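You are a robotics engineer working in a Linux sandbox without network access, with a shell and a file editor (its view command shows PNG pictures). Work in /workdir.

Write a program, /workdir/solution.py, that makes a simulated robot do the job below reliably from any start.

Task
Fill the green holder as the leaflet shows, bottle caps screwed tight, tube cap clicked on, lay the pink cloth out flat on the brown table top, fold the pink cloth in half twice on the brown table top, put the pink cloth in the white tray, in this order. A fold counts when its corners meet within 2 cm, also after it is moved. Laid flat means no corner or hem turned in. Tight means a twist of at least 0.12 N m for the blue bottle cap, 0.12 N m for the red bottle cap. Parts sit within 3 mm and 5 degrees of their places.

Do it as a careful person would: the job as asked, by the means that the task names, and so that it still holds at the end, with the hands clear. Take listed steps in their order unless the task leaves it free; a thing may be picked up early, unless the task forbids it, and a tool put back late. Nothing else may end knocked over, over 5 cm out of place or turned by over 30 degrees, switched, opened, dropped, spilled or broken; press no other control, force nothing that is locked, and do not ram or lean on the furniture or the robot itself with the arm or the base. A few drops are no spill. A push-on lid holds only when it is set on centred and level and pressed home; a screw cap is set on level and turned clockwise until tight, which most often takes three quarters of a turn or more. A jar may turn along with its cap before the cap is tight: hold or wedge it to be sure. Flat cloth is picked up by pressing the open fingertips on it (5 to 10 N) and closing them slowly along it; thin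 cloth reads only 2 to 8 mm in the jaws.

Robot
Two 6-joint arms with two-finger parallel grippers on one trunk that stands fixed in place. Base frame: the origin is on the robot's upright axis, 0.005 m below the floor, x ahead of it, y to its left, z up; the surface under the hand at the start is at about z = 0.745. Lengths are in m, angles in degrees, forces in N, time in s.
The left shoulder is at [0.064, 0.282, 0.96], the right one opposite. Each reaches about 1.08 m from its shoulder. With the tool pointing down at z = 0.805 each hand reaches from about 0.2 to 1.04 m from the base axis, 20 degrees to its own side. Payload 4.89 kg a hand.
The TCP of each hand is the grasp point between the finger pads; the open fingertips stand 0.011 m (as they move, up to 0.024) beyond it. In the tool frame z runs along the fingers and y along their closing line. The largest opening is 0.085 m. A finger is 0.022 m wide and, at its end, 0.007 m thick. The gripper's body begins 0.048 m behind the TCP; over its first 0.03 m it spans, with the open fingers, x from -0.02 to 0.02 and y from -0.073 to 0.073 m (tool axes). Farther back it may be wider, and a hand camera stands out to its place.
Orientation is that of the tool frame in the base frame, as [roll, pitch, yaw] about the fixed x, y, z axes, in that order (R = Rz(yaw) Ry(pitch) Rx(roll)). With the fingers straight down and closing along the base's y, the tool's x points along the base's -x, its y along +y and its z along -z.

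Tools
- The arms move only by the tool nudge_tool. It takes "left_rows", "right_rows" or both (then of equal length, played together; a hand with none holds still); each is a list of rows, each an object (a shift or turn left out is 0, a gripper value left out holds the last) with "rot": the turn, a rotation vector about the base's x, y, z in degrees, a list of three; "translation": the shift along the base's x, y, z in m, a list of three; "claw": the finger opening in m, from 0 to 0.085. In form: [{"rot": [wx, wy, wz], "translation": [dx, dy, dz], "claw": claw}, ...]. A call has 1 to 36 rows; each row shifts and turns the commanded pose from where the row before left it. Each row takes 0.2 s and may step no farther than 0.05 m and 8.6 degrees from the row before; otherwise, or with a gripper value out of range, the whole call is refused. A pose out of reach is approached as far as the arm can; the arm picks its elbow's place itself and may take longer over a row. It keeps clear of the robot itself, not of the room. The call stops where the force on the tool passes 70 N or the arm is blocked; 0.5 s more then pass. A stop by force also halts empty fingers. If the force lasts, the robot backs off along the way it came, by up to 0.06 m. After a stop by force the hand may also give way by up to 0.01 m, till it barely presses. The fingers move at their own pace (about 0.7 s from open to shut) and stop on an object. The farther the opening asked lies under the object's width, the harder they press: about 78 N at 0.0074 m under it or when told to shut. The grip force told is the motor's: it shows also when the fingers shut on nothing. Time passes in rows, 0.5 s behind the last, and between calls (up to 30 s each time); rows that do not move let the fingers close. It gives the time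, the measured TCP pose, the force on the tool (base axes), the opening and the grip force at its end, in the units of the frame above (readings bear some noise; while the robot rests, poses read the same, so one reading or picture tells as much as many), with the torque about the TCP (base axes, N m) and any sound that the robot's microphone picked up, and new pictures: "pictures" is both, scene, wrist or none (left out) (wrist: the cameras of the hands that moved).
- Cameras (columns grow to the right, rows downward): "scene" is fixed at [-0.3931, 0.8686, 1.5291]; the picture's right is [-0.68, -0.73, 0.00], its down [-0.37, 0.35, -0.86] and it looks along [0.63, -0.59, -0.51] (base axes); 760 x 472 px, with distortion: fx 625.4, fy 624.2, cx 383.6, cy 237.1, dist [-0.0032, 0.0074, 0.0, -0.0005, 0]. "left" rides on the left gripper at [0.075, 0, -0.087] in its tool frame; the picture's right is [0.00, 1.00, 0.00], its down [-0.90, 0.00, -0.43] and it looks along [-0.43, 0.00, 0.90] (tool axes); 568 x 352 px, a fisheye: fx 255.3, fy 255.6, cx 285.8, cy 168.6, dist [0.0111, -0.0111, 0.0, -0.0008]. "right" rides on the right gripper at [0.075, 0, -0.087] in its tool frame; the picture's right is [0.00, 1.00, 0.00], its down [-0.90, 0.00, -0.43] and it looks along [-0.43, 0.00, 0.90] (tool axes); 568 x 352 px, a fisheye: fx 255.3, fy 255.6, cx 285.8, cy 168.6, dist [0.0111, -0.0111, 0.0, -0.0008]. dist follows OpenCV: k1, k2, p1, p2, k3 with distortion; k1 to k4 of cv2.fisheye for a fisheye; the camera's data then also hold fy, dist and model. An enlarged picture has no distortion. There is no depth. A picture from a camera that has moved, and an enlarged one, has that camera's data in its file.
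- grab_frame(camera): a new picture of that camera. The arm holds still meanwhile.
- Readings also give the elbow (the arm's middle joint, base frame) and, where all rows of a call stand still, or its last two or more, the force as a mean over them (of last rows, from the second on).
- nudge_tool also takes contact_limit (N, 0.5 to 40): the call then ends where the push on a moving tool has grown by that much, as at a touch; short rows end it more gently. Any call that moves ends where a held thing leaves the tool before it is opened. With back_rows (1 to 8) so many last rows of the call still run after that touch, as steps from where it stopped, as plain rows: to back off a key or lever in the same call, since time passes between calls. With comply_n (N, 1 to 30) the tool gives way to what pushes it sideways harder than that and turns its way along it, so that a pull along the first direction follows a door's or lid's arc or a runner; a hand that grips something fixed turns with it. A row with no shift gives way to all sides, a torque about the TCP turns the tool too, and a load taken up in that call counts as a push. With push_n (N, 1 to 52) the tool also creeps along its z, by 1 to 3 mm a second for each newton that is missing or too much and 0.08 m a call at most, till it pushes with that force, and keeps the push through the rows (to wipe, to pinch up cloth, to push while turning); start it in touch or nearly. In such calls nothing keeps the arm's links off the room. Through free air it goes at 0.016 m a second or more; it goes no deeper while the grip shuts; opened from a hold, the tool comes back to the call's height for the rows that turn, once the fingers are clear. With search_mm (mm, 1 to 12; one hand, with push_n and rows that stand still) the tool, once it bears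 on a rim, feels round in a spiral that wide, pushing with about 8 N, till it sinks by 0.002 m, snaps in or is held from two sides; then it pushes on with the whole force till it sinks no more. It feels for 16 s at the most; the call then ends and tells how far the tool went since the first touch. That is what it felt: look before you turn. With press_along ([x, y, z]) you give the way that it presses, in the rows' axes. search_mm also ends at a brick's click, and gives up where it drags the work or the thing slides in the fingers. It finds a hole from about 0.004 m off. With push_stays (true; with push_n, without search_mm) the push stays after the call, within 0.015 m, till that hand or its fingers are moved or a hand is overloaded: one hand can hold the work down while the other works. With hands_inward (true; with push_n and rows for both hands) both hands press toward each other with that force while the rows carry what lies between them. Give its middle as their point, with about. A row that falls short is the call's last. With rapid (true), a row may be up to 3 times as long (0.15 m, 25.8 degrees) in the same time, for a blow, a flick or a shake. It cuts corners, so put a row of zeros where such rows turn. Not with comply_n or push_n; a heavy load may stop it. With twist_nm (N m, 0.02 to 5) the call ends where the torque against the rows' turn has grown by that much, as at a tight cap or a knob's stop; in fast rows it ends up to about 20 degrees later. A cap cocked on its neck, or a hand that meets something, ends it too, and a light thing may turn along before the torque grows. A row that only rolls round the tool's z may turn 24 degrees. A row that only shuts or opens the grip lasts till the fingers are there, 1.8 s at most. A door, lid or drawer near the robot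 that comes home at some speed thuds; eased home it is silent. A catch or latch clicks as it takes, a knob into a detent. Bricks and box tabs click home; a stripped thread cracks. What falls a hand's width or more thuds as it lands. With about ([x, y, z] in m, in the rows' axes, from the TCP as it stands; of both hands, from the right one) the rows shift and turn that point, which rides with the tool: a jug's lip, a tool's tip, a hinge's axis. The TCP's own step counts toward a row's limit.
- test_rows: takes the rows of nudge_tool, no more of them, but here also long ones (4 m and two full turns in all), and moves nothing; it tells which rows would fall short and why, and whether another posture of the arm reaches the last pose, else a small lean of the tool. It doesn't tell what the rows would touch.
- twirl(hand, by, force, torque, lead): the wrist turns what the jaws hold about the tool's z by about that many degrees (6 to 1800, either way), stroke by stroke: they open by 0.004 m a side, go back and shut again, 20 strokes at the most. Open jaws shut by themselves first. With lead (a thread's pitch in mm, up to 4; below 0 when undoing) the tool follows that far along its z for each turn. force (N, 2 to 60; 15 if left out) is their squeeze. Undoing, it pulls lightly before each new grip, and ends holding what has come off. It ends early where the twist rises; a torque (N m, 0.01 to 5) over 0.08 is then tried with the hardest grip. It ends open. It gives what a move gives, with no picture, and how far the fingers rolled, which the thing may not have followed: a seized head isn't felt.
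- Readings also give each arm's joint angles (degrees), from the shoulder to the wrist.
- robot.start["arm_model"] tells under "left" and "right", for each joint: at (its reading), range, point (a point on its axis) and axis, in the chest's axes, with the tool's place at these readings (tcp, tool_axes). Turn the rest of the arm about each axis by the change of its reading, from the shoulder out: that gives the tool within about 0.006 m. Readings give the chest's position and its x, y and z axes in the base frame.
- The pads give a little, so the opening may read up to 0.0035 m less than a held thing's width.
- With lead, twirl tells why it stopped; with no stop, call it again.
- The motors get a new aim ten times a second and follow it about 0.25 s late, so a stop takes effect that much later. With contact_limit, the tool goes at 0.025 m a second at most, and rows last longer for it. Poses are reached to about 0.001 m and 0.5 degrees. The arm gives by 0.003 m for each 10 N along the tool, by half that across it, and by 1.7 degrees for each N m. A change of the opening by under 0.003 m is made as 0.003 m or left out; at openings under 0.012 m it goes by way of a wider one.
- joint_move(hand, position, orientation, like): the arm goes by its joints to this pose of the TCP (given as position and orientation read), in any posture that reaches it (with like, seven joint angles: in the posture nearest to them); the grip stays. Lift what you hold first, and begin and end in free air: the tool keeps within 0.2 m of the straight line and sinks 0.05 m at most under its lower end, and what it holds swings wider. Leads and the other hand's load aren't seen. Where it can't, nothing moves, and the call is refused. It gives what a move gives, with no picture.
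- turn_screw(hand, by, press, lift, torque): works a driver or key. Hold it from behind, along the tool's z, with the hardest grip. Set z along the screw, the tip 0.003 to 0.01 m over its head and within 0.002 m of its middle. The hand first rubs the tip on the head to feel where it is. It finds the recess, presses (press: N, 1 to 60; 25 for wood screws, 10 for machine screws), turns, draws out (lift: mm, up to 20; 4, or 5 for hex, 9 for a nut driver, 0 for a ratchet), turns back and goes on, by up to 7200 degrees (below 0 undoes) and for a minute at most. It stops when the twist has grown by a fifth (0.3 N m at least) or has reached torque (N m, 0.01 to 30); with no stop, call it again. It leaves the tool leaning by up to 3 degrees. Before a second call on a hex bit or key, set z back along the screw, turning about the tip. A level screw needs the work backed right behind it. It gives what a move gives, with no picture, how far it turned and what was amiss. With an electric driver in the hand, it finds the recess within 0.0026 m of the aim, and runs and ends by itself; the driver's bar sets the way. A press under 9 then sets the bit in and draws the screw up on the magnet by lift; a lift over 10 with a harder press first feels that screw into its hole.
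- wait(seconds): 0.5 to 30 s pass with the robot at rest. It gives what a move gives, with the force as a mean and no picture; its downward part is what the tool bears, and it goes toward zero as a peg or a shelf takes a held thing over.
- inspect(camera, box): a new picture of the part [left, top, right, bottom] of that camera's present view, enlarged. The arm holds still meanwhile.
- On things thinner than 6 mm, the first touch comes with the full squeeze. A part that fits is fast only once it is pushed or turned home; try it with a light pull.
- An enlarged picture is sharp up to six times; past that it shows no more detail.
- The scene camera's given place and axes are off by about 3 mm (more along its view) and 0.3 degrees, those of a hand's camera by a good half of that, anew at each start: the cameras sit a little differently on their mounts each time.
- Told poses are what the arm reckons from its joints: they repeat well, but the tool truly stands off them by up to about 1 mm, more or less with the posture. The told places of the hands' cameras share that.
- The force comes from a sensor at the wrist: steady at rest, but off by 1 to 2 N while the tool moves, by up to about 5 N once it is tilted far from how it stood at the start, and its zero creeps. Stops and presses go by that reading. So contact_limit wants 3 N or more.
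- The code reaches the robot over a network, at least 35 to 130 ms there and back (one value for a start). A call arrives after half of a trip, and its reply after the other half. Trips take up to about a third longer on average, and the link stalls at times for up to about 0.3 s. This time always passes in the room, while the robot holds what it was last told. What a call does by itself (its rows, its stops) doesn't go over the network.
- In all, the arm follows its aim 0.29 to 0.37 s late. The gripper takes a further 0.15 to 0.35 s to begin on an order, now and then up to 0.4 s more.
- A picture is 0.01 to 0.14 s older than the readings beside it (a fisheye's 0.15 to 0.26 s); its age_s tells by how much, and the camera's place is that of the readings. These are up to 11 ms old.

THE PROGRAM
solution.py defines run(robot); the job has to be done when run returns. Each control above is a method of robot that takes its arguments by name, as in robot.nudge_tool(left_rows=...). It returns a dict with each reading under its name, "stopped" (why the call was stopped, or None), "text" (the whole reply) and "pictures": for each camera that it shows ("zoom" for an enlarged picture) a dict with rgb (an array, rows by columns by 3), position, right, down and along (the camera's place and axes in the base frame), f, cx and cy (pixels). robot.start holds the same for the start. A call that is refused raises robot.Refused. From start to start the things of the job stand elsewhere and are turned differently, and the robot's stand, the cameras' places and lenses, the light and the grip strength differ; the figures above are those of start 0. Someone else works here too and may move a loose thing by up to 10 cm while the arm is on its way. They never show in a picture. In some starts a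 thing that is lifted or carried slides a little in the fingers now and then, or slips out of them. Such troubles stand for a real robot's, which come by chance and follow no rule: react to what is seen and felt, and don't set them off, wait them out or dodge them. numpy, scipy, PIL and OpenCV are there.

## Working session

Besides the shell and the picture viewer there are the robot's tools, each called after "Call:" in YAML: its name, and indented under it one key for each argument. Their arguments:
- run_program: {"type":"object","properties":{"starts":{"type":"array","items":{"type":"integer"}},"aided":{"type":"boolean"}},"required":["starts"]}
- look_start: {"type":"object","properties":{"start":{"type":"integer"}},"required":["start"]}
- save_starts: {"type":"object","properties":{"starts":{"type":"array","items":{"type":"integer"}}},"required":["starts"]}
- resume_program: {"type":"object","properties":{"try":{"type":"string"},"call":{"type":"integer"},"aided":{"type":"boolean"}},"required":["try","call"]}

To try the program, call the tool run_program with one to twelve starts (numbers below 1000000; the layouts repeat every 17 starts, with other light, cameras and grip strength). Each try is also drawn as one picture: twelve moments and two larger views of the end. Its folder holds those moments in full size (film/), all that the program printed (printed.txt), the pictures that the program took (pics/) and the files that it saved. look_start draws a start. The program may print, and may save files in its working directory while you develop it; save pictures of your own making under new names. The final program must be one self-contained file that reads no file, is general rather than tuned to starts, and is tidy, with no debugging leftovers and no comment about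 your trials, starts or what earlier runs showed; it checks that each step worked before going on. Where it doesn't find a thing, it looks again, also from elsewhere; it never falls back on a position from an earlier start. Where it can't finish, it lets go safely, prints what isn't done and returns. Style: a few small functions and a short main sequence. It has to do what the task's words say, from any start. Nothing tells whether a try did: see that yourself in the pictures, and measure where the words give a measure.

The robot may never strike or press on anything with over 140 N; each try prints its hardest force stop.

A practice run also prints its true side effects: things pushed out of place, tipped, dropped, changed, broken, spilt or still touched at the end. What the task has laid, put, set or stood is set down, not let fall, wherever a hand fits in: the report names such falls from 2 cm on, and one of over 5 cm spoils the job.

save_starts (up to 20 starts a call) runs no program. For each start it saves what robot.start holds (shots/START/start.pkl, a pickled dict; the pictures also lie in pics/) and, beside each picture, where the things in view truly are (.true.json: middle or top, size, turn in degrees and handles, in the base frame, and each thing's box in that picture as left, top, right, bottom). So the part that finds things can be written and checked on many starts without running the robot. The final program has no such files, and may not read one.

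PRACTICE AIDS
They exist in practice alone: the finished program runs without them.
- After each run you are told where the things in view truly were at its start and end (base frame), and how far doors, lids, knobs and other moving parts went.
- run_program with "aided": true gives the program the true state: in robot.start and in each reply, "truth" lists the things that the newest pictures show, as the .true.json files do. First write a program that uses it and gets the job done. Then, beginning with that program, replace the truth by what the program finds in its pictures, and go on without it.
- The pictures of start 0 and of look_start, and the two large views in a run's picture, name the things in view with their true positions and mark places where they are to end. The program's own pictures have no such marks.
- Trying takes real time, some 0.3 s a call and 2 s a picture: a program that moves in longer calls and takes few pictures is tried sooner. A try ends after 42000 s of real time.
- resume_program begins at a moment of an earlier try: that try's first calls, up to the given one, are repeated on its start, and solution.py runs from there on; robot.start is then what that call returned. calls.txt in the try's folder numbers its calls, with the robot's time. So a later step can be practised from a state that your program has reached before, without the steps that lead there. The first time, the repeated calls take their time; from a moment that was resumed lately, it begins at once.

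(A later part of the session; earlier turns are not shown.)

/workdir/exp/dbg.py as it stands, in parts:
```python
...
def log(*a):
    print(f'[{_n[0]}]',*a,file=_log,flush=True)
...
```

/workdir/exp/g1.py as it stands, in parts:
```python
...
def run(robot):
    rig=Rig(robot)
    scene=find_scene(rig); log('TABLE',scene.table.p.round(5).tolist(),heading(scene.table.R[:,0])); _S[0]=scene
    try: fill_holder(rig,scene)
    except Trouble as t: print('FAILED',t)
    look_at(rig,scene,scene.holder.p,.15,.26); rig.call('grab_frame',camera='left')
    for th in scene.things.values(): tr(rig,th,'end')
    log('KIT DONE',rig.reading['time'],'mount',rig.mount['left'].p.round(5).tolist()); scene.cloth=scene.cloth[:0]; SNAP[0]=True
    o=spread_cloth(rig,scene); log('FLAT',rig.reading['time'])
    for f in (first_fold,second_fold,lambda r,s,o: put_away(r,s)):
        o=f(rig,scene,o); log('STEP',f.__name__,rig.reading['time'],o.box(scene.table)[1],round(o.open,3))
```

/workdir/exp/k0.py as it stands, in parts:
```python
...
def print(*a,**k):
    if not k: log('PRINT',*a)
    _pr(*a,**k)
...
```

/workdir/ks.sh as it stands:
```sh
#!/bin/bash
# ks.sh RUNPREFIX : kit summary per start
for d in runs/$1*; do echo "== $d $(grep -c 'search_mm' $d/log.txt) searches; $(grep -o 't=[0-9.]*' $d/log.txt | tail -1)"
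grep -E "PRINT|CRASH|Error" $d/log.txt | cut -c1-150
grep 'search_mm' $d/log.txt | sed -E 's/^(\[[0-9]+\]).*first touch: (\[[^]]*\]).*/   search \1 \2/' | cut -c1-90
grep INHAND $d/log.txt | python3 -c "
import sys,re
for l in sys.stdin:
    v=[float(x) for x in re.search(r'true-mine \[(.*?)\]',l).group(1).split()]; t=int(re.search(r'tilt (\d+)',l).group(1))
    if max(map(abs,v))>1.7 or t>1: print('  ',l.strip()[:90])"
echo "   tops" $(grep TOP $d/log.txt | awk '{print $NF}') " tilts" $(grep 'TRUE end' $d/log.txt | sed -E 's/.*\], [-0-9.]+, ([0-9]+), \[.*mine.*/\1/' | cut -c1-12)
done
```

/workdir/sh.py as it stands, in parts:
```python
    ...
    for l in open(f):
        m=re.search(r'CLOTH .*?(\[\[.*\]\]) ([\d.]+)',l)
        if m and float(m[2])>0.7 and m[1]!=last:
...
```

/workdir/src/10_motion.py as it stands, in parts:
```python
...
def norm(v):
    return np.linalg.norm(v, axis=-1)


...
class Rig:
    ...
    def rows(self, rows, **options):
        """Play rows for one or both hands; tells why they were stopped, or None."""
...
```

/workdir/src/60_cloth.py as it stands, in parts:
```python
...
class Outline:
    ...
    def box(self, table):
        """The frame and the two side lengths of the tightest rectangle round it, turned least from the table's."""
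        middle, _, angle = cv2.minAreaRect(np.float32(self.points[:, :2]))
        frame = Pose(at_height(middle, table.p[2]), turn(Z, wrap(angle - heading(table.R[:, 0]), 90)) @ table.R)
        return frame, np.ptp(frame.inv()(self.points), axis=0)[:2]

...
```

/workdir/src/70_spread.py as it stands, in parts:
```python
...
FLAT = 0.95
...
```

Call:
run_program:
  starts: [0,6,7,9,10,11,13,14,15,16]
  aided: true

```text
start 0: the program ran to its end; ended at 828 s after 310 calls; force stops 0; side effects: none; picture: runs/047_start0/film.png
truly, at the start (base frame, m): cleaner dropper bottle middle [0.561, 0.352, 0.786], turned 115.0 degrees; anti-static dropper bottle middle [0.578, 0.288, 0.786], turned 144.0 degrees; yellow dusting brush middle [0.502, 0.246, 0.752], turned 94.0 degrees; purple swab tube middle [0.445, 0.389, 0.781], turned -179.0 degrees; orange dust blower middle [0.478, 0.055, 0.791], turned 39.0 degrees; teal polishing block middle [0.612, 0.113, 0.771], turned -70.0 degrees; blue bottle cap middle [0.64, 0.057, 0.757], turned 42.0 degrees; red bottle cap middle [0.622, 0.224, 0.757], turned -147.0 degrees; white tube cap middle [0.551, 0.164, 0.753], turned -112.0 degrees; pink cloth middle [0.674, -0.115, 0.762], its own corners [[0.675, -0.05, 0.746], [0.745, -0.127, 0.746], [0.755, -0.22, 0.746], [0.593, -0.125, 0.746]], 31% lying open; brown table top top [0.764, -0.073, 0.745], turned -85.0 degrees; tray top [0.644, -0.415, 0.749], turned -85.0 degrees; white tray middle [0.644, -0.415, 0.755], turned -85.0 degrees; wiping kit leaflet middle [0.933, 0.184, 0.878], turned -72.0 degrees
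truly, at the end (base frame, m): cleaner dropper bottle middle [0.668, 0.333, 0.79], turned 96.0 degrees; anti-static dropper bottle middle [0.672, 0.287, 0.79], turned 93.0 degrees; yellow dusting brush middle [0.675, 0.253, 0.807], turned 70.0 degrees; purple swab tube middle [0.677, 0.223, 0.785], turned 99.0 degrees; orange dust blower middle [0.681, 0.181, 0.795], turned 12.0 degrees; teal polishing block middle [0.686, 0.135, 0.775], turned -85.0 degrees; blue bottle cap middle [0.668, 0.333, 0.823], turned -12.0 degrees; red bottle cap middle [0.672, 0.287, 0.823], turned 120.0 degrees; white tube cap middle [0.677, 0.223, 0.819], turned -164.0 degrees; pink cloth middle [0.582, -0.112, 0.747], its own corners [[0.422, 0.015, 0.746], [0.713, 0.05, 0.746], [0.741, -0.242, 0.751], [0.45, -0.269, 0.755]], 94% lying open; brown table top top [0.764, -0.073, 0.745], turned -85.0 degrees; tray top [0.644, -0.415, 0.749], turned -85.0 degrees; white tray middle [0.644, -0.415, 0.755], turned -85.0 degrees; wiping kit leaflet middle [0.933, 0.184, 0.878], turned -72.0 degrees
Trying again: the cloth was not caught
Trying again: the cloth was not caught

start 6: the program ran to its end; ended at 884 s after 324 calls; force stops 0; side effects: wk cloth is still touched; picture: runs/047_start6/film.png
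truly, at the start (base frame, m): cleaner dropper bottle middle [0.67, 0.203, 0.782], turned 97.0 degrees; anti-static dropper bottle middle [0.816, 0.439, 0.782], turned -89.0 degrees; yellow dusting brush middle [0.547, 0.352, 0.749], turned 97.0 degrees; purple swab tube middle [0.564, 0.139, 0.778], turned 50.0 degrees; orange dust blower middle [0.686, 0.34, 0.788], turned -91.0 degrees; teal polishing block middle [0.764, 0.09, 0.768], turned 157.0 degrees; blue bottle cap middle [0.662, 0.407, 0.753], turned 69.0 degrees; red bottle cap middle [0.668, 0.279, 0.753], turned 72.0 degrees; white tube cap middle [0.581, 0.185, 0.75], turned 121.0 degrees; pink cloth middle [0.791, -0.087, 0.758], its own corners [[0.814, -0.033, 0.742], [0.85, -0.124, 0.742], [0.829, -0.207, 0.742], [0.733, -0.062, 0.744]], 29% lying open; brown table top top [0.805, -0.058, 0.742], turned -96.0 degrees; tray top [0.62, -0.369, 0.746], turned -96.0 degrees; white tray middle [0.62, -0.369, 0.752], turned -96.0 degrees
truly, at the end (base frame, m): cleaner dropper bottle middle [0.791, 0.359, 0.786], turned -95.0 degrees; anti-static dropper bottle middle [0.786, 0.313, 0.786], turned -99.0 degrees; yellow dusting brush middle [0.782, 0.28, 0.803], turned 39.0 degrees; purple swab tube middle [0.779, 0.25, 0.782], turned -13.0 degrees; orange dust blower middle [0.774, 0.207, 0.792], turned -161.0 degrees; teal polishing block middle [0.768, 0.161, 0.772], turned 84.0 degrees; blue bottle cap middle [0.791, 0.359, 0.819], turned 177.0 degrees; red bottle cap middle [0.786, 0.313, 0.819], turned 128.0 degrees; white tube cap middle [0.779, 0.25, 0.816], turned -156.0 degrees; pink cloth middle [0.614, -0.059, 0.749], its own corners [[0.682, -0.176, 0.742], [0.464, -0.18, 0.755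], [0.493, 0.093, 0.748], [0.77, 0.061, 0.742]], 75% lying open; brown table top top [0.805, -0.058, 0.742], turned -96.0 degrees; tray top [0.62, -0.369, 0.746], turned -96.0 degrees; white tray middle [0.62, -0.369, 0.752], turned -96.0 degrees; wiping kit leaflet middle [0.976, 0.233, 0.874], turned -87.0 degrees
Trying again: the cloth was not caught
Trying again: the cloth was not caught

start 7: the program ran to its end; ended at 839 s after 320 calls; force stops 0; side effects: none; picture: runs/047_start7/film.png
truly, at the start (base frame, m): cleaner dropper bottle middle [0.802, 0.005, 0.777], turned 20.0 degrees; anti-static dropper bottle middle [0.735, 0.086, 0.777], turned -100.0 degrees; yellow dusting brush middle [0.544, 0.223, 0.744], turned 90.0 degrees; purple swab tube middle [0.691, 0.259, 0.773], turned 140.0 degrees; orange dust blower middle [0.704, 0.453, 0.783], turned 63.0 degrees; teal polishing block middle [0.553, 0.08, 0.763], turned 152.0 degrees; blue bottle cap middle [0.569, 0.339, 0.748], turned 88.0 degrees; red bottle cap middle [0.616, 0.304, 0.748], turned 95.0 degrees; white tube cap middle [0.708, 0.137, 0.745], turned 24.0 degrees; pink cloth middle [0.729, -0.089, 0.755], its own corners [[0.739, -0.032, 0.738], [0.792, -0.121, 0.742], [0.794, -0.203, 0.738], [0.667, -0.07, 0.738]], 30% lying open; brown table top top [0.824, -0.085, 0.737], turned -89.0 degrees; tray top [0.678, -0.416, 0.741], turned -89.0 degrees; white tray middle [0.678, -0.416, 0.747], turned -89.0 degrees
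truly, at the end (base frame, m): cleaner dropper bottle middle [0.759, 0.327, 0.781], turned 90.0 degrees; anti-static dropper bottle middle [0.76, 0.281, 0.781], turned -88.0 degrees; yellow dusting brush middle [0.76, 0.248, 0.799], turned 46.0 degrees; purple swab tube middle [0.761, 0.218, 0.777], turned 68.0 degrees; orange dust blower middle [0.761, 0.175, 0.787], turned -8.0 degrees; teal polishing block middle [0.761, 0.129, 0.767], turned 91.0 degrees; blue bottle cap middle [0.759, 0.327, 0.815], turned 179.0 degrees; red bottle cap middle [0.76, 0.281, 0.815], turned 8.0 degrees; white tube cap middle [0.761, 0.218, 0.811], turned -47.0 degrees; pink cloth middle [0.681, -0.406, 0.75], its own corners [[0.75, -0.338, 0.747], [0.738, -0.331, 0.75], [0.734, -0.333, 0.742], [0.749, -0.338, 0.745]], 25% lying open; brown table top top [0.824, -0.085, 0.737], turned -89.0 degrees; tray top [0.678, -0.416, 0.741], turned -89.0 degrees; white tray middle [0.678, -0.416, 0.747], turned -89.0 degrees
Trying again: the cloth has slipped out

start 9: the program ran to its end; ended at 706 s after 253 calls; force stops 0; side effects: none; picture: runs/047_start9/film.png
truly, at the start (base frame, m): cleaner dropper bottle middle [0.747, 0.419, 0.78], turned -9.0 degrees; anti-static dropper bottle middle [0.708, -0.035, 0.78], turned -110.0 degrees; yellow dusting brush middle [0.616, 0.288, 0.747], turned 83.0 degrees; purple swab tube middle [0.669, 0.287, 0.776], turned -21.0 degrees; orange dust blower middle [0.718, 0.117, 0.786], turned 32.0 degrees; teal polishing block middle [0.606, 0.001, 0.766], turned 171.0 degrees; blue bottle cap middle [0.552, 0.187, 0.751], turned 135.0 degrees; red bottle cap middle [0.559, 0.089, 0.751], turned -127.0 degrees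; white tube cap middle [0.567, 0.242, 0.748], turned 156.0 degrees; pink cloth middle [0.675, -0.144, 0.756], its own corners [[0.695, -0.084, 0.741], [0.73, -0.184, 0.743], [0.711, -0.27, 0.741], [0.617, -0.116, 0.741]], 30% lying open; brown table top top [0.806, -0.131, 0.74], turned -95.0 degrees; tray top [0.628, -0.446, 0.744], turned -95.0 degrees; white tray middle [0.628, -0.446, 0.75], turned -95.0 degrees
truly, at the end (base frame, m): cleaner dropper bottle middle [0.784, 0.286, 0.784], turned 84.0 degrees; anti-static dropper bottle middle [0.78, 0.24, 0.784], turned 84.0 degrees; yellow dusting brush middle [0.777, 0.206, 0.801], turned 55.0 degrees; purple swab tube middle [0.774, 0.176, 0.78], turned -99.0 degrees; orange dust blower middle [0.771, 0.134, 0.79], turned -22.0 degrees; teal polishing block middle [0.766, 0.088, 0.77], turned -95.0 degrees; blue bottle cap middle [0.784, 0.286, 0.818], turned -136.0 degrees; red bottle cap middle [0.78, 0.24, 0.818], turned -17.0 degrees; white tube cap middle [0.774, 0.176, 0.814], turned 76.0 degrees; pink cloth middle [0.625, -0.373, 0.752], its own corners [[0.603, -0.242, 0.741], [0.703, -0.356, 0.758], [0.715, -0.357, 0.754], [0.611, -0.245, 0.741]], 36% lying open; brown table top top [0.806, -0.131, 0.74], turned -95.0 degrees; tray top [0.628, -0.446, 0.744], turned -95.0 degrees; white tray middle [0.628, -0.446, 0.75], turned -95.0 degrees

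start 10: the program ran to its end; ended at 704 s after 267 calls; force stops 0; side effects: none; picture: runs/047_start10/film.png
truly, at the start (base frame, m): cleaner dropper bottle middle [0.646, 0.278, 0.777], turned -122.0 degrees; anti-static dropper bottle middle [0.571, 0.332, 0.777], turned -171.0 degrees; yellow dusting brush middle [0.522, 0.293, 0.744], turned 90.0 degrees; purple swab tube middle [0.527, 0.206, 0.773], turned 81.0 degrees; orange dust blower middle [0.648, -0.017, 0.783], turned -34.0 degrees; teal polishing block middle [0.588, 0.444, 0.763], turned 143.0 degrees; blue bottle cap middle [0.576, 0.174, 0.748], turned -175.0 degrees; red bottle cap middle [0.555, 0.037, 0.748], turned -148.0 degrees; white tube cap middle [0.656, 0.124, 0.745], turned 1.0 degrees; pink cloth middle [0.658, -0.137, 0.753], its own corners [[0.667, -0.08, 0.738], [0.727, -0.158, 0.738], [0.715, -0.253, 0.738], [0.602, -0.123, 0.742]], 29% lying open; brown table top top [0.774, -0.081, 0.737], turned -93.0 degrees; tray top [0.607, -0.403, 0.741], turned -93.0 degrees; white tray middle [0.607, -0.403, 0.747], turned -93.0 degrees; wiping kit leaflet middle [0.914, 0.103, 0.869], turned -92.0 degrees
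truly, at the end (base frame, m): cleaner dropper bottle middle [0.734, 0.335, 0.781], turned -91.0 degrees; anti-static dropper bottle middle [0.732, 0.289, 0.781], turned -92.0 degrees; yellow dusting brush middle [0.73, 0.255, 0.798], turned 103.0 degrees; purple swab tube middle [0.729, 0.225, 0.777], turned 21.0 degrees; orange dust blower middle [0.727, 0.183, 0.787], turned -68.0 degrees; teal polishing block middle [0.724, 0.136, 0.767], turned 87.0 degrees; blue bottle cap middle [0.734, 0.335, 0.815], turned -70.0 degrees; red bottle cap middle [0.732, 0.289, 0.815], turned -32.0 degrees; white tube cap middle [0.729, 0.225, 0.811], turned -61.0 degrees; pink cloth middle [0.599, -0.331, 0.751], its own corners [[0.587, -0.196, 0.738], [0.55, -0.197, 0.739], [0.679, -0.316, 0.755], [0.683, -0.316, 0.75]], 36% lying open; brown table top top [0.774, -0.081, 0.737], turned -93.0 degrees; tray top [0.607, -0.403, 0.741], turned -93.0 degrees; white tray middle [0.607, -0.403, 0.747], turned -93.0 degrees

start 11: the program ran to its end; ended at 817 s after 304 calls; force stops 0; side effects: none; picture: runs/047_start11/film.png
truly, at the start (base frame, m): cleaner dropper bottle middle [0.575, 0.297, 0.771], turned 47.0 degrees; anti-static dropper bottle middle [0.669, 0.069, 0.771], turned 106.0 degrees; yellow dusting brush middle [0.49, 0.291, 0.737], turned 91.0 degrees; purple swab tube middle [0.583, 0.4, 0.766], turned -93.0 degrees; orange dust blower middle [0.547, 0.033, 0.776], turned 87.0 degrees; teal polishing block middle [0.6, 0.237, 0.756], turned -120.0 degrees; blue bottle cap middle [0.537, 0.136, 0.742], turned -5.0 degrees; red bottle cap middle [0.539, 0.199, 0.742], turned -71.0 degrees; white tube cap middle [0.464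, 0.171, 0.738], turned 103.0 degrees; pink cloth middle [0.728, -0.08, 0.745], its own corners [[0.729, -0.019, 0.731], [0.794, -0.094, 0.731], [0.805, -0.187, 0.731], [0.666, -0.074, 0.733]], 31% lying open; brown table top top [0.776, -0.091, 0.73], turned -92.0 degrees; tray top [0.614, -0.415, 0.734], turned -92.0 degrees; wiping kit leaflet middle [0.903, 0.245, 0.863], turned -87.0 degrees; white tray middle [0.614, -0.415, 0.74], turned -92.0 degrees
truly, at the end (base frame, m): cleaner dropper bottle middle [0.732, 0.324, 0.775], turned 89.0 degrees; anti-static dropper bottle middle [0.73, 0.278, 0.775], turned -94.0 degrees; yellow dusting brush middle [0.729, 0.245, 0.792], turned 58.0 degrees; purple swab tube middle [0.728, 0.214, 0.771], turned 178.0 degrees; orange dust blower middle [0.726, 0.173, 0.78], turned 58.0 degrees; teal polishing block middle [0.725, 0.125, 0.76], turned -93.0 degrees; blue bottle cap middle [0.732, 0.324, 0.808], turned 95.0 degrees; red bottle cap middle [0.73, 0.278, 0.808], turned 17.0 degrees; white tube cap middle [0.728, 0.214, 0.805], turned 43.0 degrees; pink cloth middle [0.591, -0.103, 0.736], its own corners [[0.454, 0.037, 0.751], [0.713, 0.021, 0.744], [0.72, -0.233, 0.734], [0.442, -0.24, 0.735]], 85% lying open; brown table top top [0.776, -0.091, 0.73], turned -92.0 degrees; tray top [0.614, -0.415, 0.734], turned -92.0 degrees; white tray middle [0.614, -0.415, 0.74], turned -92.0 degrees
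Trying again: the cloth was not caught

start 13: the program ran to its end; ended at 800 s after 299 calls; force stops 0; side effects: none; picture: runs/047_start13/film.png
truly, at the start (base frame, m): cleaner dropper bottle middle [0.604, 0.261, 0.789], turned -149.0 degrees; anti-static dropper bottle middle [0.672, 0.325, 0.789], turned -177.0 degrees; yellow dusting brush middle [0.598, 0.366, 0.756], turned 97.0 degrees; purple swab tube middle [0.551, 0.219, 0.785], turned 72.0 degrees; orange dust blower middle [0.752, 0.045, 0.795], turned 166.0 degrees; teal polishing block middle [0.63, 0.173, 0.775], turned 75.0 degrees; blue bottle cap middle [0.599, 0.01, 0.76], turned -170.0 degrees; red bottle cap middle [0.693, 0.416, 0.76], turned -81.0 degrees; white tube cap middle [0.687, 0.188, 0.757], turned -20.0 degrees; pink cloth middle [0.757, -0.096, 0.766], its own corners [[0.779, -0.035, 0.75], [0.811, -0.138, 0.753], [0.783, -0.221, 0.75], [0.697, -0.072, 0.75]], 27% lying open; brown table top top [0.813, -0.1, 0.749], turned -90.0 degrees; tray top [0.661, -0.429, 0.753], turned -90.0 degrees; white tray middle [0.661, -0.429, 0.759], turned -90.0 degrees
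truly, at the end (base frame, m): cleaner dropper bottle middle [0.756, 0.313, 0.793], turned -90.0 degrees; anti-static dropper bottle middle [0.756, 0.267, 0.793], turned 89.0 degrees; yellow dusting brush middle [0.755, 0.234, 0.81], turned 59.0 degrees; purple swab tube middle [0.755, 0.204, 0.789], turned -3.0 degrees; orange dust blower middle [0.755, 0.161, 0.799], turned 118.0 degrees; teal polishing block middle [0.755, 0.114, 0.779], turned 90.0 degrees; blue bottle cap middle [0.756, 0.313, 0.827], turned -49.0 degrees; red bottle cap middle [0.756, 0.267, 0.827], turned 173.0 degrees; white tube cap middle [0.755, 0.204, 0.823], turned -93.0 degrees; pink cloth middle [0.663, -0.424, 0.762], its own corners [[0.715, -0.341, 0.755], [0.717, -0.353, 0.774], [0.763, -0.405, 0.769], [0.765, -0.397, 0.754]], 27% lying open; brown table top top [0.813, -0.1, 0.749], turned -90.0 degrees; tray top [0.661, -0.429, 0.753], turned -90.0 degrees; white tray middle [0.661, -0.429, 0.759], turned -90.0 degrees
Trying again: the brush is no longer where it was
Trying again: the cloth was not caught

start 14: the program ran to its end; ended at 710 s after 278 calls; force stops 0; side effects: none; picture: runs/047_start14/film.png
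truly, at the start (base frame, m): cleaner dropper bottle middle [0.619, 0.508, 0.786], turned 59.0 degrees; anti-static dropper bottle middle [0.697, 0.406, 0.786], turned 92.0 degrees; yellow dusting brush middle [0.568, 0.371, 0.753], turned 107.0 degrees; purple swab tube middle [0.497, 0.381, 0.782], turned 69.0 degrees; orange dust blower middle [0.684, 0.078, 0.792], turned 140.0 degrees; teal polishing block middle [0.511, 0.284, 0.772], turned 13.0 degrees; blue bottle cap middle [0.647, 0.384, 0.757], turned 97.0 degrees; red bottle cap middle [0.618, 0.139, 0.757], turned 165.0 degrees; white tube cap middle [0.55, 0.503, 0.754], turned -125.0 degrees; pink cloth middle [0.754, 0.008, 0.762], its own corners [[0.783, 0.059, 0.747], [0.782, -0.06, 0.75], [0.778, -0.106, 0.747], [0.695, 0.048, 0.748]], 27% lying open; brown table top top [0.858, 0.023, 0.746], turned -84.0 degrees; tray top [0.743, -0.321, 0.75], turned -84.0 degrees; white tray middle [0.743, -0.321, 0.756], turned -84.0 degrees
truly, at the end (base frame, m): cleaner dropper bottle middle [0.757, 0.427, 0.79], turned 96.0 degrees; anti-static dropper bottle middle [0.761, 0.381, 0.79], turned 95.0 degrees; yellow dusting brush middle [0.765, 0.347, 0.807], turned 66.0 degrees; purple swab tube middle [0.768, 0.317, 0.786], turned -13.0 degrees; orange dust blower middle [0.772, 0.276, 0.796], turned 101.0 degrees; teal polishing block middle [0.777, 0.229, 0.776], turned 96.0 degrees; blue bottle cap middle [0.757, 0.427, 0.824], turned -180.0 degrees; red bottle cap middle [0.761, 0.381, 0.824], turned -84.0 degrees; white tube cap middle [0.768, 0.317, 0.82], turned 133.0 degrees; pink cloth middle [0.747, -0.303, 0.756], its own corners [[0.814, -0.232, 0.759], [0.812, -0.232, 0.753],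 [0.818, -0.235, 0.752], [0.82, -0.238, 0.754]], 25% lying open; brown table top top [0.858, 0.023, 0.746], turned -84.0 degrees; tray top [0.743, -0.321, 0.75], turned -84.0 degrees; white tray middle [0.743, -0.321, 0.756], turned -84.0 degrees

start 15: the program ran to its end; ended at 752 s after 289 calls; force stops 0; side effects: none; picture: runs/047_start15/film.png
truly, at the start (base frame, m): cleaner dropper bottle middle [0.697, 0.44, 0.783], turned -130.0 degrees; anti-static dropper bottle middle [0.637, 0.132, 0.783], turned 50.0 degrees; yellow dusting brush middle [0.542, 0.329, 0.749], turned 81.0 degrees; purple swab tube middle [0.717, 0.253, 0.778], turned -50.0 degrees; orange dust blower middle [0.624, 0.285, 0.788], turned -89.0 degrees; teal polishing block middle [0.563, 0.157, 0.768], turned -163.0 degrees; blue bottle cap middle [0.626, 0.462, 0.754], turned -39.0 degrees; red bottle cap middle [0.567, 0.082, 0.754], turned -19.0 degrees; white tube cap middle [0.554, 0.229, 0.75], turned 92.0 degrees; pink cloth middle [0.675, -0.071, 0.76], its own corners [[0.689, -0.005, 0.743], [0.734, -0.094, 0.743], [0.726, -0.2, 0.743], [0.613, -0.069, 0.743]], 31% lying open; brown table top top [0.803, -0.019, 0.742], turned -94.0 degrees; tray top [0.633, -0.339, 0.746], turned -94.0 degrees; white tray middle [0.633, -0.339, 0.752], turned -94.0 degrees
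truly, at the end (base frame, m): cleaner dropper bottle middle [0.77, 0.397, 0.787], turned -95.0 degrees; anti-static dropper bottle middle [0.767, 0.352, 0.787], turned 87.0 degrees; yellow dusting brush middle [0.764, 0.318, 0.804], turned 56.0 degrees; purple swab tube middle [0.763, 0.287, 0.782], turned -133.0 degrees; orange dust blower middle [0.76, 0.246, 0.792], turned -33.0 degrees; teal polishing block middle [0.757, 0.199, 0.772], turned -93.0 degrees; blue bottle cap middle [0.77, 0.397, 0.82], turned 31.0 degrees; red bottle cap middle [0.767, 0.352, 0.82], turned 103.0 degrees; white tube cap middle [0.763, 0.287, 0.816], turned -163.0 degrees; pink cloth middle [0.631, -0.317, 0.756], its own corners [[0.693, -0.251, 0.772], [0.687, -0.243, 0.747], [0.711, -0.25, 0.76], [0.719, -0.275, 0.752]], 28% lying open; brown table top top [0.803, -0.019, 0.742], turned -94.0 degrees; tray top [0.633, -0.339, 0.746], turned -94.0 degrees; white tray middle [0.633, -0.339, 0.752], turned -94.0 degrees
Trying again: the block is no longer where it was

start 16: the program ran to its end; ended at 753 s after 287 calls; force stops 0; side effects: wk cloth is still touched; picture: runs/047_start16/film.png
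truly, at the start (base frame, m): cleaner dropper bottle middle [0.761, 0.275, 0.79], turned -137.0 degrees; anti-static dropper bottle middle [0.808, 0.044, 0.79], turned -107.0 degrees; yellow dusting brush middle [0.712, 0.451, 0.756], turned 66.0 degrees; purple swab tube middle [0.656, 0.341, 0.785], turned 130.0 degrees; orange dust blower middle [0.789, 0.5, 0.795], turned -82.0 degrees; teal polishing block middle [0.72, 0.061, 0.775], turned -55.0 degrees; blue bottle cap middle [0.621, 0.415, 0.761], turned 4.0 degrees; red bottle cap middle [0.658, 0.096, 0.761], turned -96.0 degrees; white tube cap middle [0.721, 0.144, 0.757], turned 35.0 degrees; pink cloth middle [0.875, -0.044, 0.767], its own corners [[0.882, 0.018, 0.75], [0.942, -0.072, 0.751], [0.945, -0.146, 0.75], [0.815, -0.04, 0.75]], 29% lying open; brown table top top [0.915, -0.018, 0.75], turned -88.0 degrees; tray top [0.778, -0.353, 0.753], turned -88.0 degrees; white tray middle [0.778, -0.353, 0.759], turned -88.0 degrees
truly, at the end (base frame, m): cleaner dropper bottle middle [0.84, 0.392, 0.794], turned -87.0 degrees; anti-static dropper bottle middle [0.842, 0.346, 0.794], turned 93.0 degrees; yellow dusting brush middle [0.794, 0.416, 0.756], turned 159.0 degrees; purple swab tube middle [0.656, 0.341, 0.785], turned 130.0 degrees; orange dust blower middle [0.789, 0.5, 0.795], turned -82.0 degrees; teal polishing block middle [0.854, 0.128, 0.775], turned 74.0 degrees; blue bottle cap middle [0.84, 0.392, 0.827], turned 84.0 degrees; red bottle cap middle [0.842, 0.346, 0.827], turned 18.0 degrees; white tube cap middle [0.73, 0.136, 0.757], turned 87.0 degrees; pink cloth middle [0.754, -0.157, 0.773], its own corners [[0.721, -0.169, 0.762], [0.776, -0.16, 0.765], [0.814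, -0.148, 0.75], [0.678, -0.13, 0.753]], 22% lying open; brown table top top [0.915, -0.018, 0.75], turned -88.0 degrees; tray top [0.778, -0.353, 0.753], turned -88.0 degrees; white tray middle [0.778, -0.353, 0.759], turned -88.0 degrees; wiping kit leaflet middle [1.116, 0.18, 0.882], turned -83.0 degrees
Trying again: the hand was stopped on its way: stopped in row 5 (left hand): the held thing left the tool; the commanded pose is now the measured one
Trying again: the hand has no room to take the brush
Trying again: the hand has no room to take the brush
Trying again: the hand has no room to take the brush
Trying again: the hand has no room to take the brush
Trying again: the hand has no room to take the brush
Trying again: the hand has no room to take the brush
FAILED the brush is not in its place
Trying again: the hands cannot get at the cloth
Trying again: the cloth has slipped out
Trying again: the hands cannot get at the cloth
```

```bash
cd /workdir; ./ks.sh 047; grep -c leant runs/047*/log.txt | grep -v ':0'; cat > cs.py <<'E'
import re,glob,sys,numpy as np
# cs.py RUNGLOB : cloth summary
for f in sorted(glob.glob('runs/'+sys.argv[1]+'/log.txt')):
    out=[];last=None
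    for l in open(f):
        n=l.split(']')[0][1:]
        m=re.search(r'CLOTH .*?(\[\[.*\]\]) ([\d.]+)',l)
        if m: last=np.array(eval(m[1]))
        if 'TABLE' in l: out.append(l.split('TABLE')[1].strip()[:38])
        if 'KIT DONE' in l: out.append(f'KIT@{n}')
        m=re.search(r'OUTLINE v (\d+) area ([\d.]+) edges (\[.*?\])',l)
        if m: out.append(f'{float(m[2]):.2f}e{len(eval(m[3]))}')
        if '>> lay_by' in l: out.append('EDGE')
        if '>> shake' in l: out.append('SHAKE')
        if '>> stretch' in l: out.append('STR')
        if 'PRINT' in l and any('KIT' in o for o in out): out.append('!'+l.strip()[-14:])
        if 'CRASH' in l: out.append('CRASH')
        if ' FLAT' in l:
            d=np.linalg.norm; out.append(f'FLAT@{n}(skew {1000*(d(last[0]-last[2])-d(last[1]-last[3])):.0f})')
        if ' STEP' in l:
            c=(last-last.mean(0))*1000; D=np.linalg.norm(c[:,None]-c,axis=2); box=re.search(r'\[([\d. ]+)\] ([\d.]+)$',l)
            if 'first' in l:
                o=np.argsort(-c[:,1]); prs=[sorted(p,key=lambda i:c[i,2]) for p in (o[:2],o[2:])]
                t=' '.join(str((c[b]-c[a]).round().astype(int).tolist()) for a,b in prs); order=[prs[0][1],prs[0][0],prs[1][0],prs[1][1]]
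            else: t=f'max {D.max():.0f} '+str((c[order] if 'order' in dir() else c).round().astype(int).tolist()).replace(' ','')
            out.append(f'\n     {l.split()[2]}@{n} {t} box {box[1]} {box[2]}')
    print(f[5:-8],*out)
E
python3 cs.py '047*'
```

```text
== runs/047_start0 1 searches; t=828.0
[197] PRINT Trying again: the cloth was not caught
[240] PRINT Trying again: the cloth was not caught
[297] CRASH Traceback (most recent call last):
   search [94] [-0.001, 0.0023, -0.0229]
   [43] INHAND anti-static bottle true-mine [-1.4  1.8 -0.5] tilt 0 yaw 95.0 w 0.022
   tops 0.2 0.0 0.2 0.5 0.7 -0.1 0.1 1.5 -0.5 -0.8  tilts 0 0 0 0 0 0 0 0 0
== runs/047_start10 1 searches; t=703.5
   search [162] [0.001, 0.0011, -0.0003]
   tops -0.2 0.0 0.0 0.7 0.7 0.0 0.1 1.5 -0.8 -1.0  tilts 0 0 0 0 0 0 0 0 0
== runs/047_start11 1 searches; t=817.3
[233] PRINT Trying again: the cloth was not caught
[293] CRASH Traceback (most recent call last):
   search [162] [0.0004, -0.0034, -0.0195]
   [157] INHAND blower true-mine [ 0.5 -2.5  0.6] tilt 0 yaw 58.0 w 0.0341
   tops 0.2 -0.2 -0.3 0.5 0.5 -0.2 -0.5 1.1 -0.9 -1.2  tilts 0 0 0 0 0 0 0 0 0
== runs/047_start13 0 searches; t=799.6
[83] PRINT Trying again: the brush is no longer where it was
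[205] PRINT Trying again: the cloth was not caught
   [43] INHAND anti-static bottle true-mine [ 0.6  1.  -4.2] tilt 0 yaw 90.0 w 0.022
   tops 0.1 0.1 0.0 0.6 0.7 0.2 0.0 0.4 -1.8 -1.6  tilts 0 0 0 0 0 1 0 0 0
== runs/047_start14 0 searches; t=709.6
   [161] INHAND blower true-mine [ 0.7 -1.8  0.6] tilt 0 yaw 101.0 w 0.0344
   tops -0.4 0.0 0.2 0.9 0.8 0.1 0.1 1.5 -0.9 -0.4  tilts 0 0 0 0 0 1 0 0 0
== runs/047_start15 0 searches; t=752.3
[133] PRINT Trying again: the block is no longer where it was
   tops 0.5 -0.3 -0.2 0.6 0.7 0.0 -0.1 1.5 -1.2 -0.7  tilts 0 0 0 0 0 0 0 0 0
== runs/047_start16 0 searches; t=752.5
[87] PRINT Trying again: the hand was stopped on its way: stopped in row 5 (left hand): the held thing left the tool; the commanded pose is now the me
[92] PRINT Trying again: the hand has no room to take the brush
[95] PRINT Trying again: the hand has no room to take the brush
[98] PRINT Trying again: the hand has no room to take the brush
[101] PRINT Trying again: the hand has no room to take the brush
[104] PRINT Trying again: the hand has no room to take the brush
[107] PRINT Trying again: the hand has no room to take the brush
[108] PRINT FAILED the brush is not in its place
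[180] PRINT Trying again: the hands cannot get at the cloth
[254] PRINT Trying again: the cloth has slipped out
[270] PRINT Trying again: the hands cannot get at the cloth
[273] CRASH Traceback (most recent call last):
   tops -0.3 -0.3 -0.3 0.6 0.8  tilts 0 0 0 0 0 90 0 0 0
== runs/047_start6 0 searches; t=884.0
[265] PRINT Trying again: the cloth was not caught
[308] PRINT Trying again: the cloth was not caught
[311] CRASH Traceback (most recent call last):
   [157] INHAND blower true-mine [ 1.2 -2.3 -0.1] tilt 0 yaw -161.0 w 0.0328
   tops 0.5 -0.2 -0.1 0.5 0.6 -0.2 -0.1 1.3 -1.2 -0.6  tilts 0 0 0 0 0 0 0 0 0
== runs/047_start7 0 searches; t=839.3
[208] PRINT Trying again: the cloth has slipped out
   [167] INHAND blower true-mine [ 1.3 -0.8  2. ] tilt 0 yaw -8.0 w 0.0337
   tops -0.8 0.0 0.0 0.7 0.8 -0.1 0.0 1.5 -1.0 -1.0  tilts 0 0 0 0 0 0 0 0 0
== runs/047_start9 0 searches; t=705.5
   tops 0.8 -0.2 -0.1 0.4 0.4 -0.2 -0.4 1.3 -1.5 -1.0  tilts 0 0 0 0 0 0 0 0 0
047_start0 [0.76276, -0.07362, 0.74516] 4.9082165 KIT@169 0.32e0 SHAKE 0.36e0 0.45e0 !was not caught 0.38e0 SHAKE 0.36e0 0.43e1 0.76e2 EDGE !was not caught 0.69e0 SHAKE 0.49e0 0.52e1 0.87e4 0.91e4 0.93e4 CRASH
047_start10 [0.77226, -0.08081, 0.73586] -2.855212 KIT@169 0.29e0 SHAKE 0.43e0 0.42e1 0.82e3 EDGE 0.93e4 0.98e4 FLAT@224(skew -2) 0.49e2 
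     first_fold@235 [2, -3, 6] [1, 0, 1] box 0.1518 0.2991 0.491 0.26e0 
     second_fold@246 max 41 [[-7,6,-5],[18,-20,-4],[-3,4,7],[-9,10,3]] box 0.1752 0.1582 0.263 0.26e0 0.35e0 
     <lambda>@260 max 179 [[-78,55,-6],[-41,58,-8],[61,-56,5],[57,-57,10]] box 0.1837 0.2497 0.354
047_start11 [0.77418, -0.08988, 0.72986] -2.288645 KIT@169 0.30e0 SHAKE 0.31e0 0.40e0 0.31e1 EDGE 0.46e2 EDGE 0.66e1 EDGE !was not caught 0.62e0 SHAKE 0.43e0 0.62e0 0.80e2 EDGE 0.85e2 EDGE CRASH
047_start13 [0.81284, -0.1005, 0.74886] -0.1596472 KIT@177 0.27e0 SHAKE 0.50e0 0.52e1 !was not caught 0.47e1 EDGE 0.90e2 EDGE 0.88e2 EDGE 0.93e4 0.99e4 FLAT@254(skew -1) 0.49e2 
     first_fold@265 [-2, -3, 15] [-7, 4, 8] box 0.151  0.3049 0.495 0.27e0 
     second_fold@276 max 85 [[-8,35,-8],[-6,-18,-8],[24,-44,-4],[-10,28,19]] box 0.1726 0.1678 0.268 0.26e0 0.27e0 
     <lambda>@290 max 81 [[-25,33,-8],[25,-23,-9],[23,-31,6],[-23,21,11]] box 0.1857 0.1638 0.265
047_start14 [0.85762, 0.02251, 0.74506] 5.82347983 KIT@172 0.28e0 SHAKE 0.36e0 0.50e1 0.71e1 EDGE 0.92e4 0.97e4 0.98e4 FLAT@234(skew 3) 0.49e2 
     first_fold@245 [-2, 0, 1] [3, 3, 4] box 0.1527 0.3042 0.494 0.26e0 
     second_fold@256 max 13 [[-3,-2,-2],[3,-3,-2],[4,-2,0],[-4,7,4]] box 0.1554 0.1599 0.259 0.26e0 0.25e0 
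     <lambda>@270 max 9 [[-3,2,-1],[2,-1,-2],[4,-4,-1],[-2,2,5]] box 0.1538 0.1533 0.249
047_start15 [0.80267, -0.01862, 0.74246] -3.571800 KIT@175 0.31e0 SHAKE 0.41e0 0.60e1 0.69e1 EDGE 0.89e4 0.93e4 0.94e4 0.94e4 FLAT@244(skew 11) 0.48e2 
     first_fold@255 [-5, -11, 17] [1, 5, 10] box 0.1525 0.3005 0.485 0.26e0 
     second_fold@266 max 48 [[-11,-3,-6],[13,-2,-4],[13,-16,-1],[-16,20,12]] box 0.1711 0.162  0.264 0.26e0 0.28e0 
     <lambda>@280 max 45 [[-16,11,-11],[8,5,2],[17,-19,-6],[-10,3,14]] box 0.1719 0.1637 0.276
047_start16 [0.91478, -0.01808, 0.74866] 2.3547004 KIT@111 0.29e0 SHAKE 0.37e0 0.65e1 0.61e0 SHAKE 0.53e0 0.47e1 0.68e1 EDGE !t at the cloth 0.68e1 SHAKE 0.29e0 0.42e0 0.44e1 EDGE 0.45e2 SHAKE 0.38e0 0.53e2 !as slipped out 0.24e0 SHAKE 0.30e0 !t at the cloth CRASH
047_start6 [0.80557, -0.05801, 0.74136] -6.073125 KIT@168 0.30e0 SHAKE 0.29e0 0.46e1 0.37e1 EDGE 0.52e2 EDGE 0.51e1 SHAKE 0.27e0 0.64e0 0.62e1 EDGE !was not caught 0.57e0 SHAKE 0.46e0 0.54e3 0.86e3 EDGE !was not caught CRASH
047_start7 [0.82303, -0.08517, 0.73566] 0.8037870 KIT@178 0.29e0 SHAKE 0.42e0 0.40e1 !as slipped out 0.30e0 SHAKE 0.57e0 0.47e1 0.70e1 EDGE 0.93e4 0.95e4 0.96e4 FLAT@273(skew 3) 0.49e2 
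     first_fold@284 [2, -4, 9] [3, 8, 1] box 0.1527 0.3    0.49 0.25e0 
     second_fold@295 max 17 [[-9,1,-4],[5,-2,-1],[7,-2,1],[-4,5,3]] box 0.1548 0.1522 0.25 0.26e0 0.24e0 
     <lambda>@309 max 17 [[-8,2,-4],[6,-3,-1],[7,-3,1],[-4,4,4]] box 0.156  0.1497 0.243
047_start9 [0.80515, -0.13137, 0.73986] -5.236194 KIT@168 0.30e0 SHAKE 0.44e0 0.42e1 0.92e4 0.98e4 FLAT@211(skew -1) 0.50e2 
     first_fold@222 [3, 3, 2] [0, -1, 2] box 0.1534 0.3034 0.502 0.26e0 
     second_fold@233 max 26 [[-12,5,-3],[7,1,-3],[10,-7,2],[-5,2,3]] box 0.1672 0.1526 0.261 0.26e0 0.35e0 
     <lambda>@247 max 161 [[-60,52,-8],[-52,50,-8],[62,-52,6],[50,-52,9]] box 0.1929 0.2398 0.354
```

```bash
cd /workdir; cat > lm.py <<'E'
import cv2,glob,sys,numpy as np
# lm.py RUNGLOB n w : last n cloth views per run, cropped to the cloth
n=int(sys.argv[2]); w=int(sys.argv[3]); rows=[]
for g in sys.argv[1].split(','):
 for d in sorted(glob.glob('runs/'+g)):
  ims=[]
  for f in (sorted(glob.glob(d+'/c*.jpg'))[-n:] if n>0 else sorted(glob.glob(d+'/c*.jpg'))[:-n]):
    i=cv2.imread(f); b,g_,r=[i[...,k].astype(float)+4 for k in range(3)]
    m=cv2.morphologyEx(((r/g_>1.17)&(b/g_>.93)).astype(np.uint8),cv2.MORPH_OPEN,np.ones((9,9),np.uint8))
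    cs=cv2.findContours(m,cv2.RETR_EXTERNAL,cv2.CHAIN_APPROX_NONE)[0]
    if cs:
        x,y,a,h=cv2.boundingRect(max(cs,key=cv2.contourArea)); s=int(max(a,h)*1.15)
        i=cv2.getRectSubPix(i,(s,s),(x+a/2,y+h/2))
    i=cv2.resize(i,(w,w),interpolation=cv2.INTER_AREA)
    cv2.putText(i,d.split('start')[1]+':'+f.split('/')[-1][:4],(3,14),0,.5,(255,255,0),1); ims.append(i)
  ims+=[np.zeros((w,w,3),np.uint8)]*(abs(n)-len(ims)); rows.append(np.hstack(ims))
cv2.imwrite('m.png',np.vstack(rows))
E
python3 lm.py '047_start1[0345],047_start[79]' 5 250; for s in 7 9 10 13 14 15; do grep -E "^\[[0-9]+\]     t=" runs/047_start$s/log.txt | tail -7 | head -4 | sed -E 's/.*r:(\[[^]]*\]).*(F\[[^]]*\]).*(w[0-9.]+ g[0-9.]+).*/\1 \3/' | tr '\n' '|'; echo; grep PINCH runs/047_start$s/log.txt | tail -1; done
```

```text
[0.6296, -0.1982, 0.7717] w0.0408 g0.1|[0.6273, -0.148, 0.772] w0.0408 g0.1|[0.6273, -0.1481, 0.7727] w0.0041 g47.2|[0.6789, -0.4431, 0.7882] w0.0036 g46.4|
[288] PINCH [('left', 0.0044, 47.2, 0.9, 126, 9), ('right', 0.0041, 17.5, 0.2, -12, 9)]
[0.6082, -0.2321, 0.774] w0.04 g0.0|[0.6131, -0.1817, 0.7742] w0.04 g0.3|[0.6128, -0.1812, 0.7743] w0.0016 g95.0|[0.6246, -0.4731, 0.7936] w0.0016 g95.5|
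[226] PINCH [('left', 0.0035, 20.1, 0.9, 131, 9), ('right', 0.0035, 23.2, 1.2, -6, 9)]
[0.5625, -0.1976, 0.7716] w0.0402 g0.1|[0.5703, -0.149, 0.7721] w0.0406 g0.1|[0.5702, -0.1482, 0.7724] w0.002 g54.3|[0.6083, -0.4293, 0.7894] w0.002 g55.5|
[239] PINCH [('left', 0.0043, 7.9, 2.0, 130, 9), ('right', 0.0031, 54.9, 2.1, -3, 9)]
[0.6307, -0.2312, 0.7828] w0.04 g0.0|[0.6328, -0.1811, 0.7829] w0.04 g0.3|[0.6329, -0.1808, 0.7833] w0.0048 g16.9|[0.6635, -0.4566, 0.8025] w0.0044 g17.4|
[269] PINCH [('left', 0.0028, 55.3, 0.6, 125, 9), ('right', 0.0028, 55.8, 1.4, -13, 9)]
[0.6754, -0.1127, 0.7803] w0.0404 g0.0|[0.6699, -0.0626, 0.7801] w0.0404 g0.1|[0.6691, -0.0629, 0.7803] w0.0032 g21.0|[0.7451, -0.3449, 0.7985] w0.0032 g20.6|
[249] PINCH [('left', 0.0044, 53.3, 1.1, 130, 9), ('right', 0.0036, 53.8, 0.9, -9, 9)]
[0.5487, -0.1297, 0.7766] w0.0403 g0.0|[0.5598, -0.0806, 0.7769] w0.0403 g0.2|[0.5597, -0.0807, 0.7769] w0.0038 g9.5|[0.6305, -0.3599, 0.7973] w0.0038 g8.9|
[259] PINCH [('left', 0.0038, 12.2, 4.5, 136, 9), ('right', 0.0028, 46.6, 3.1, 3, 9)]
```

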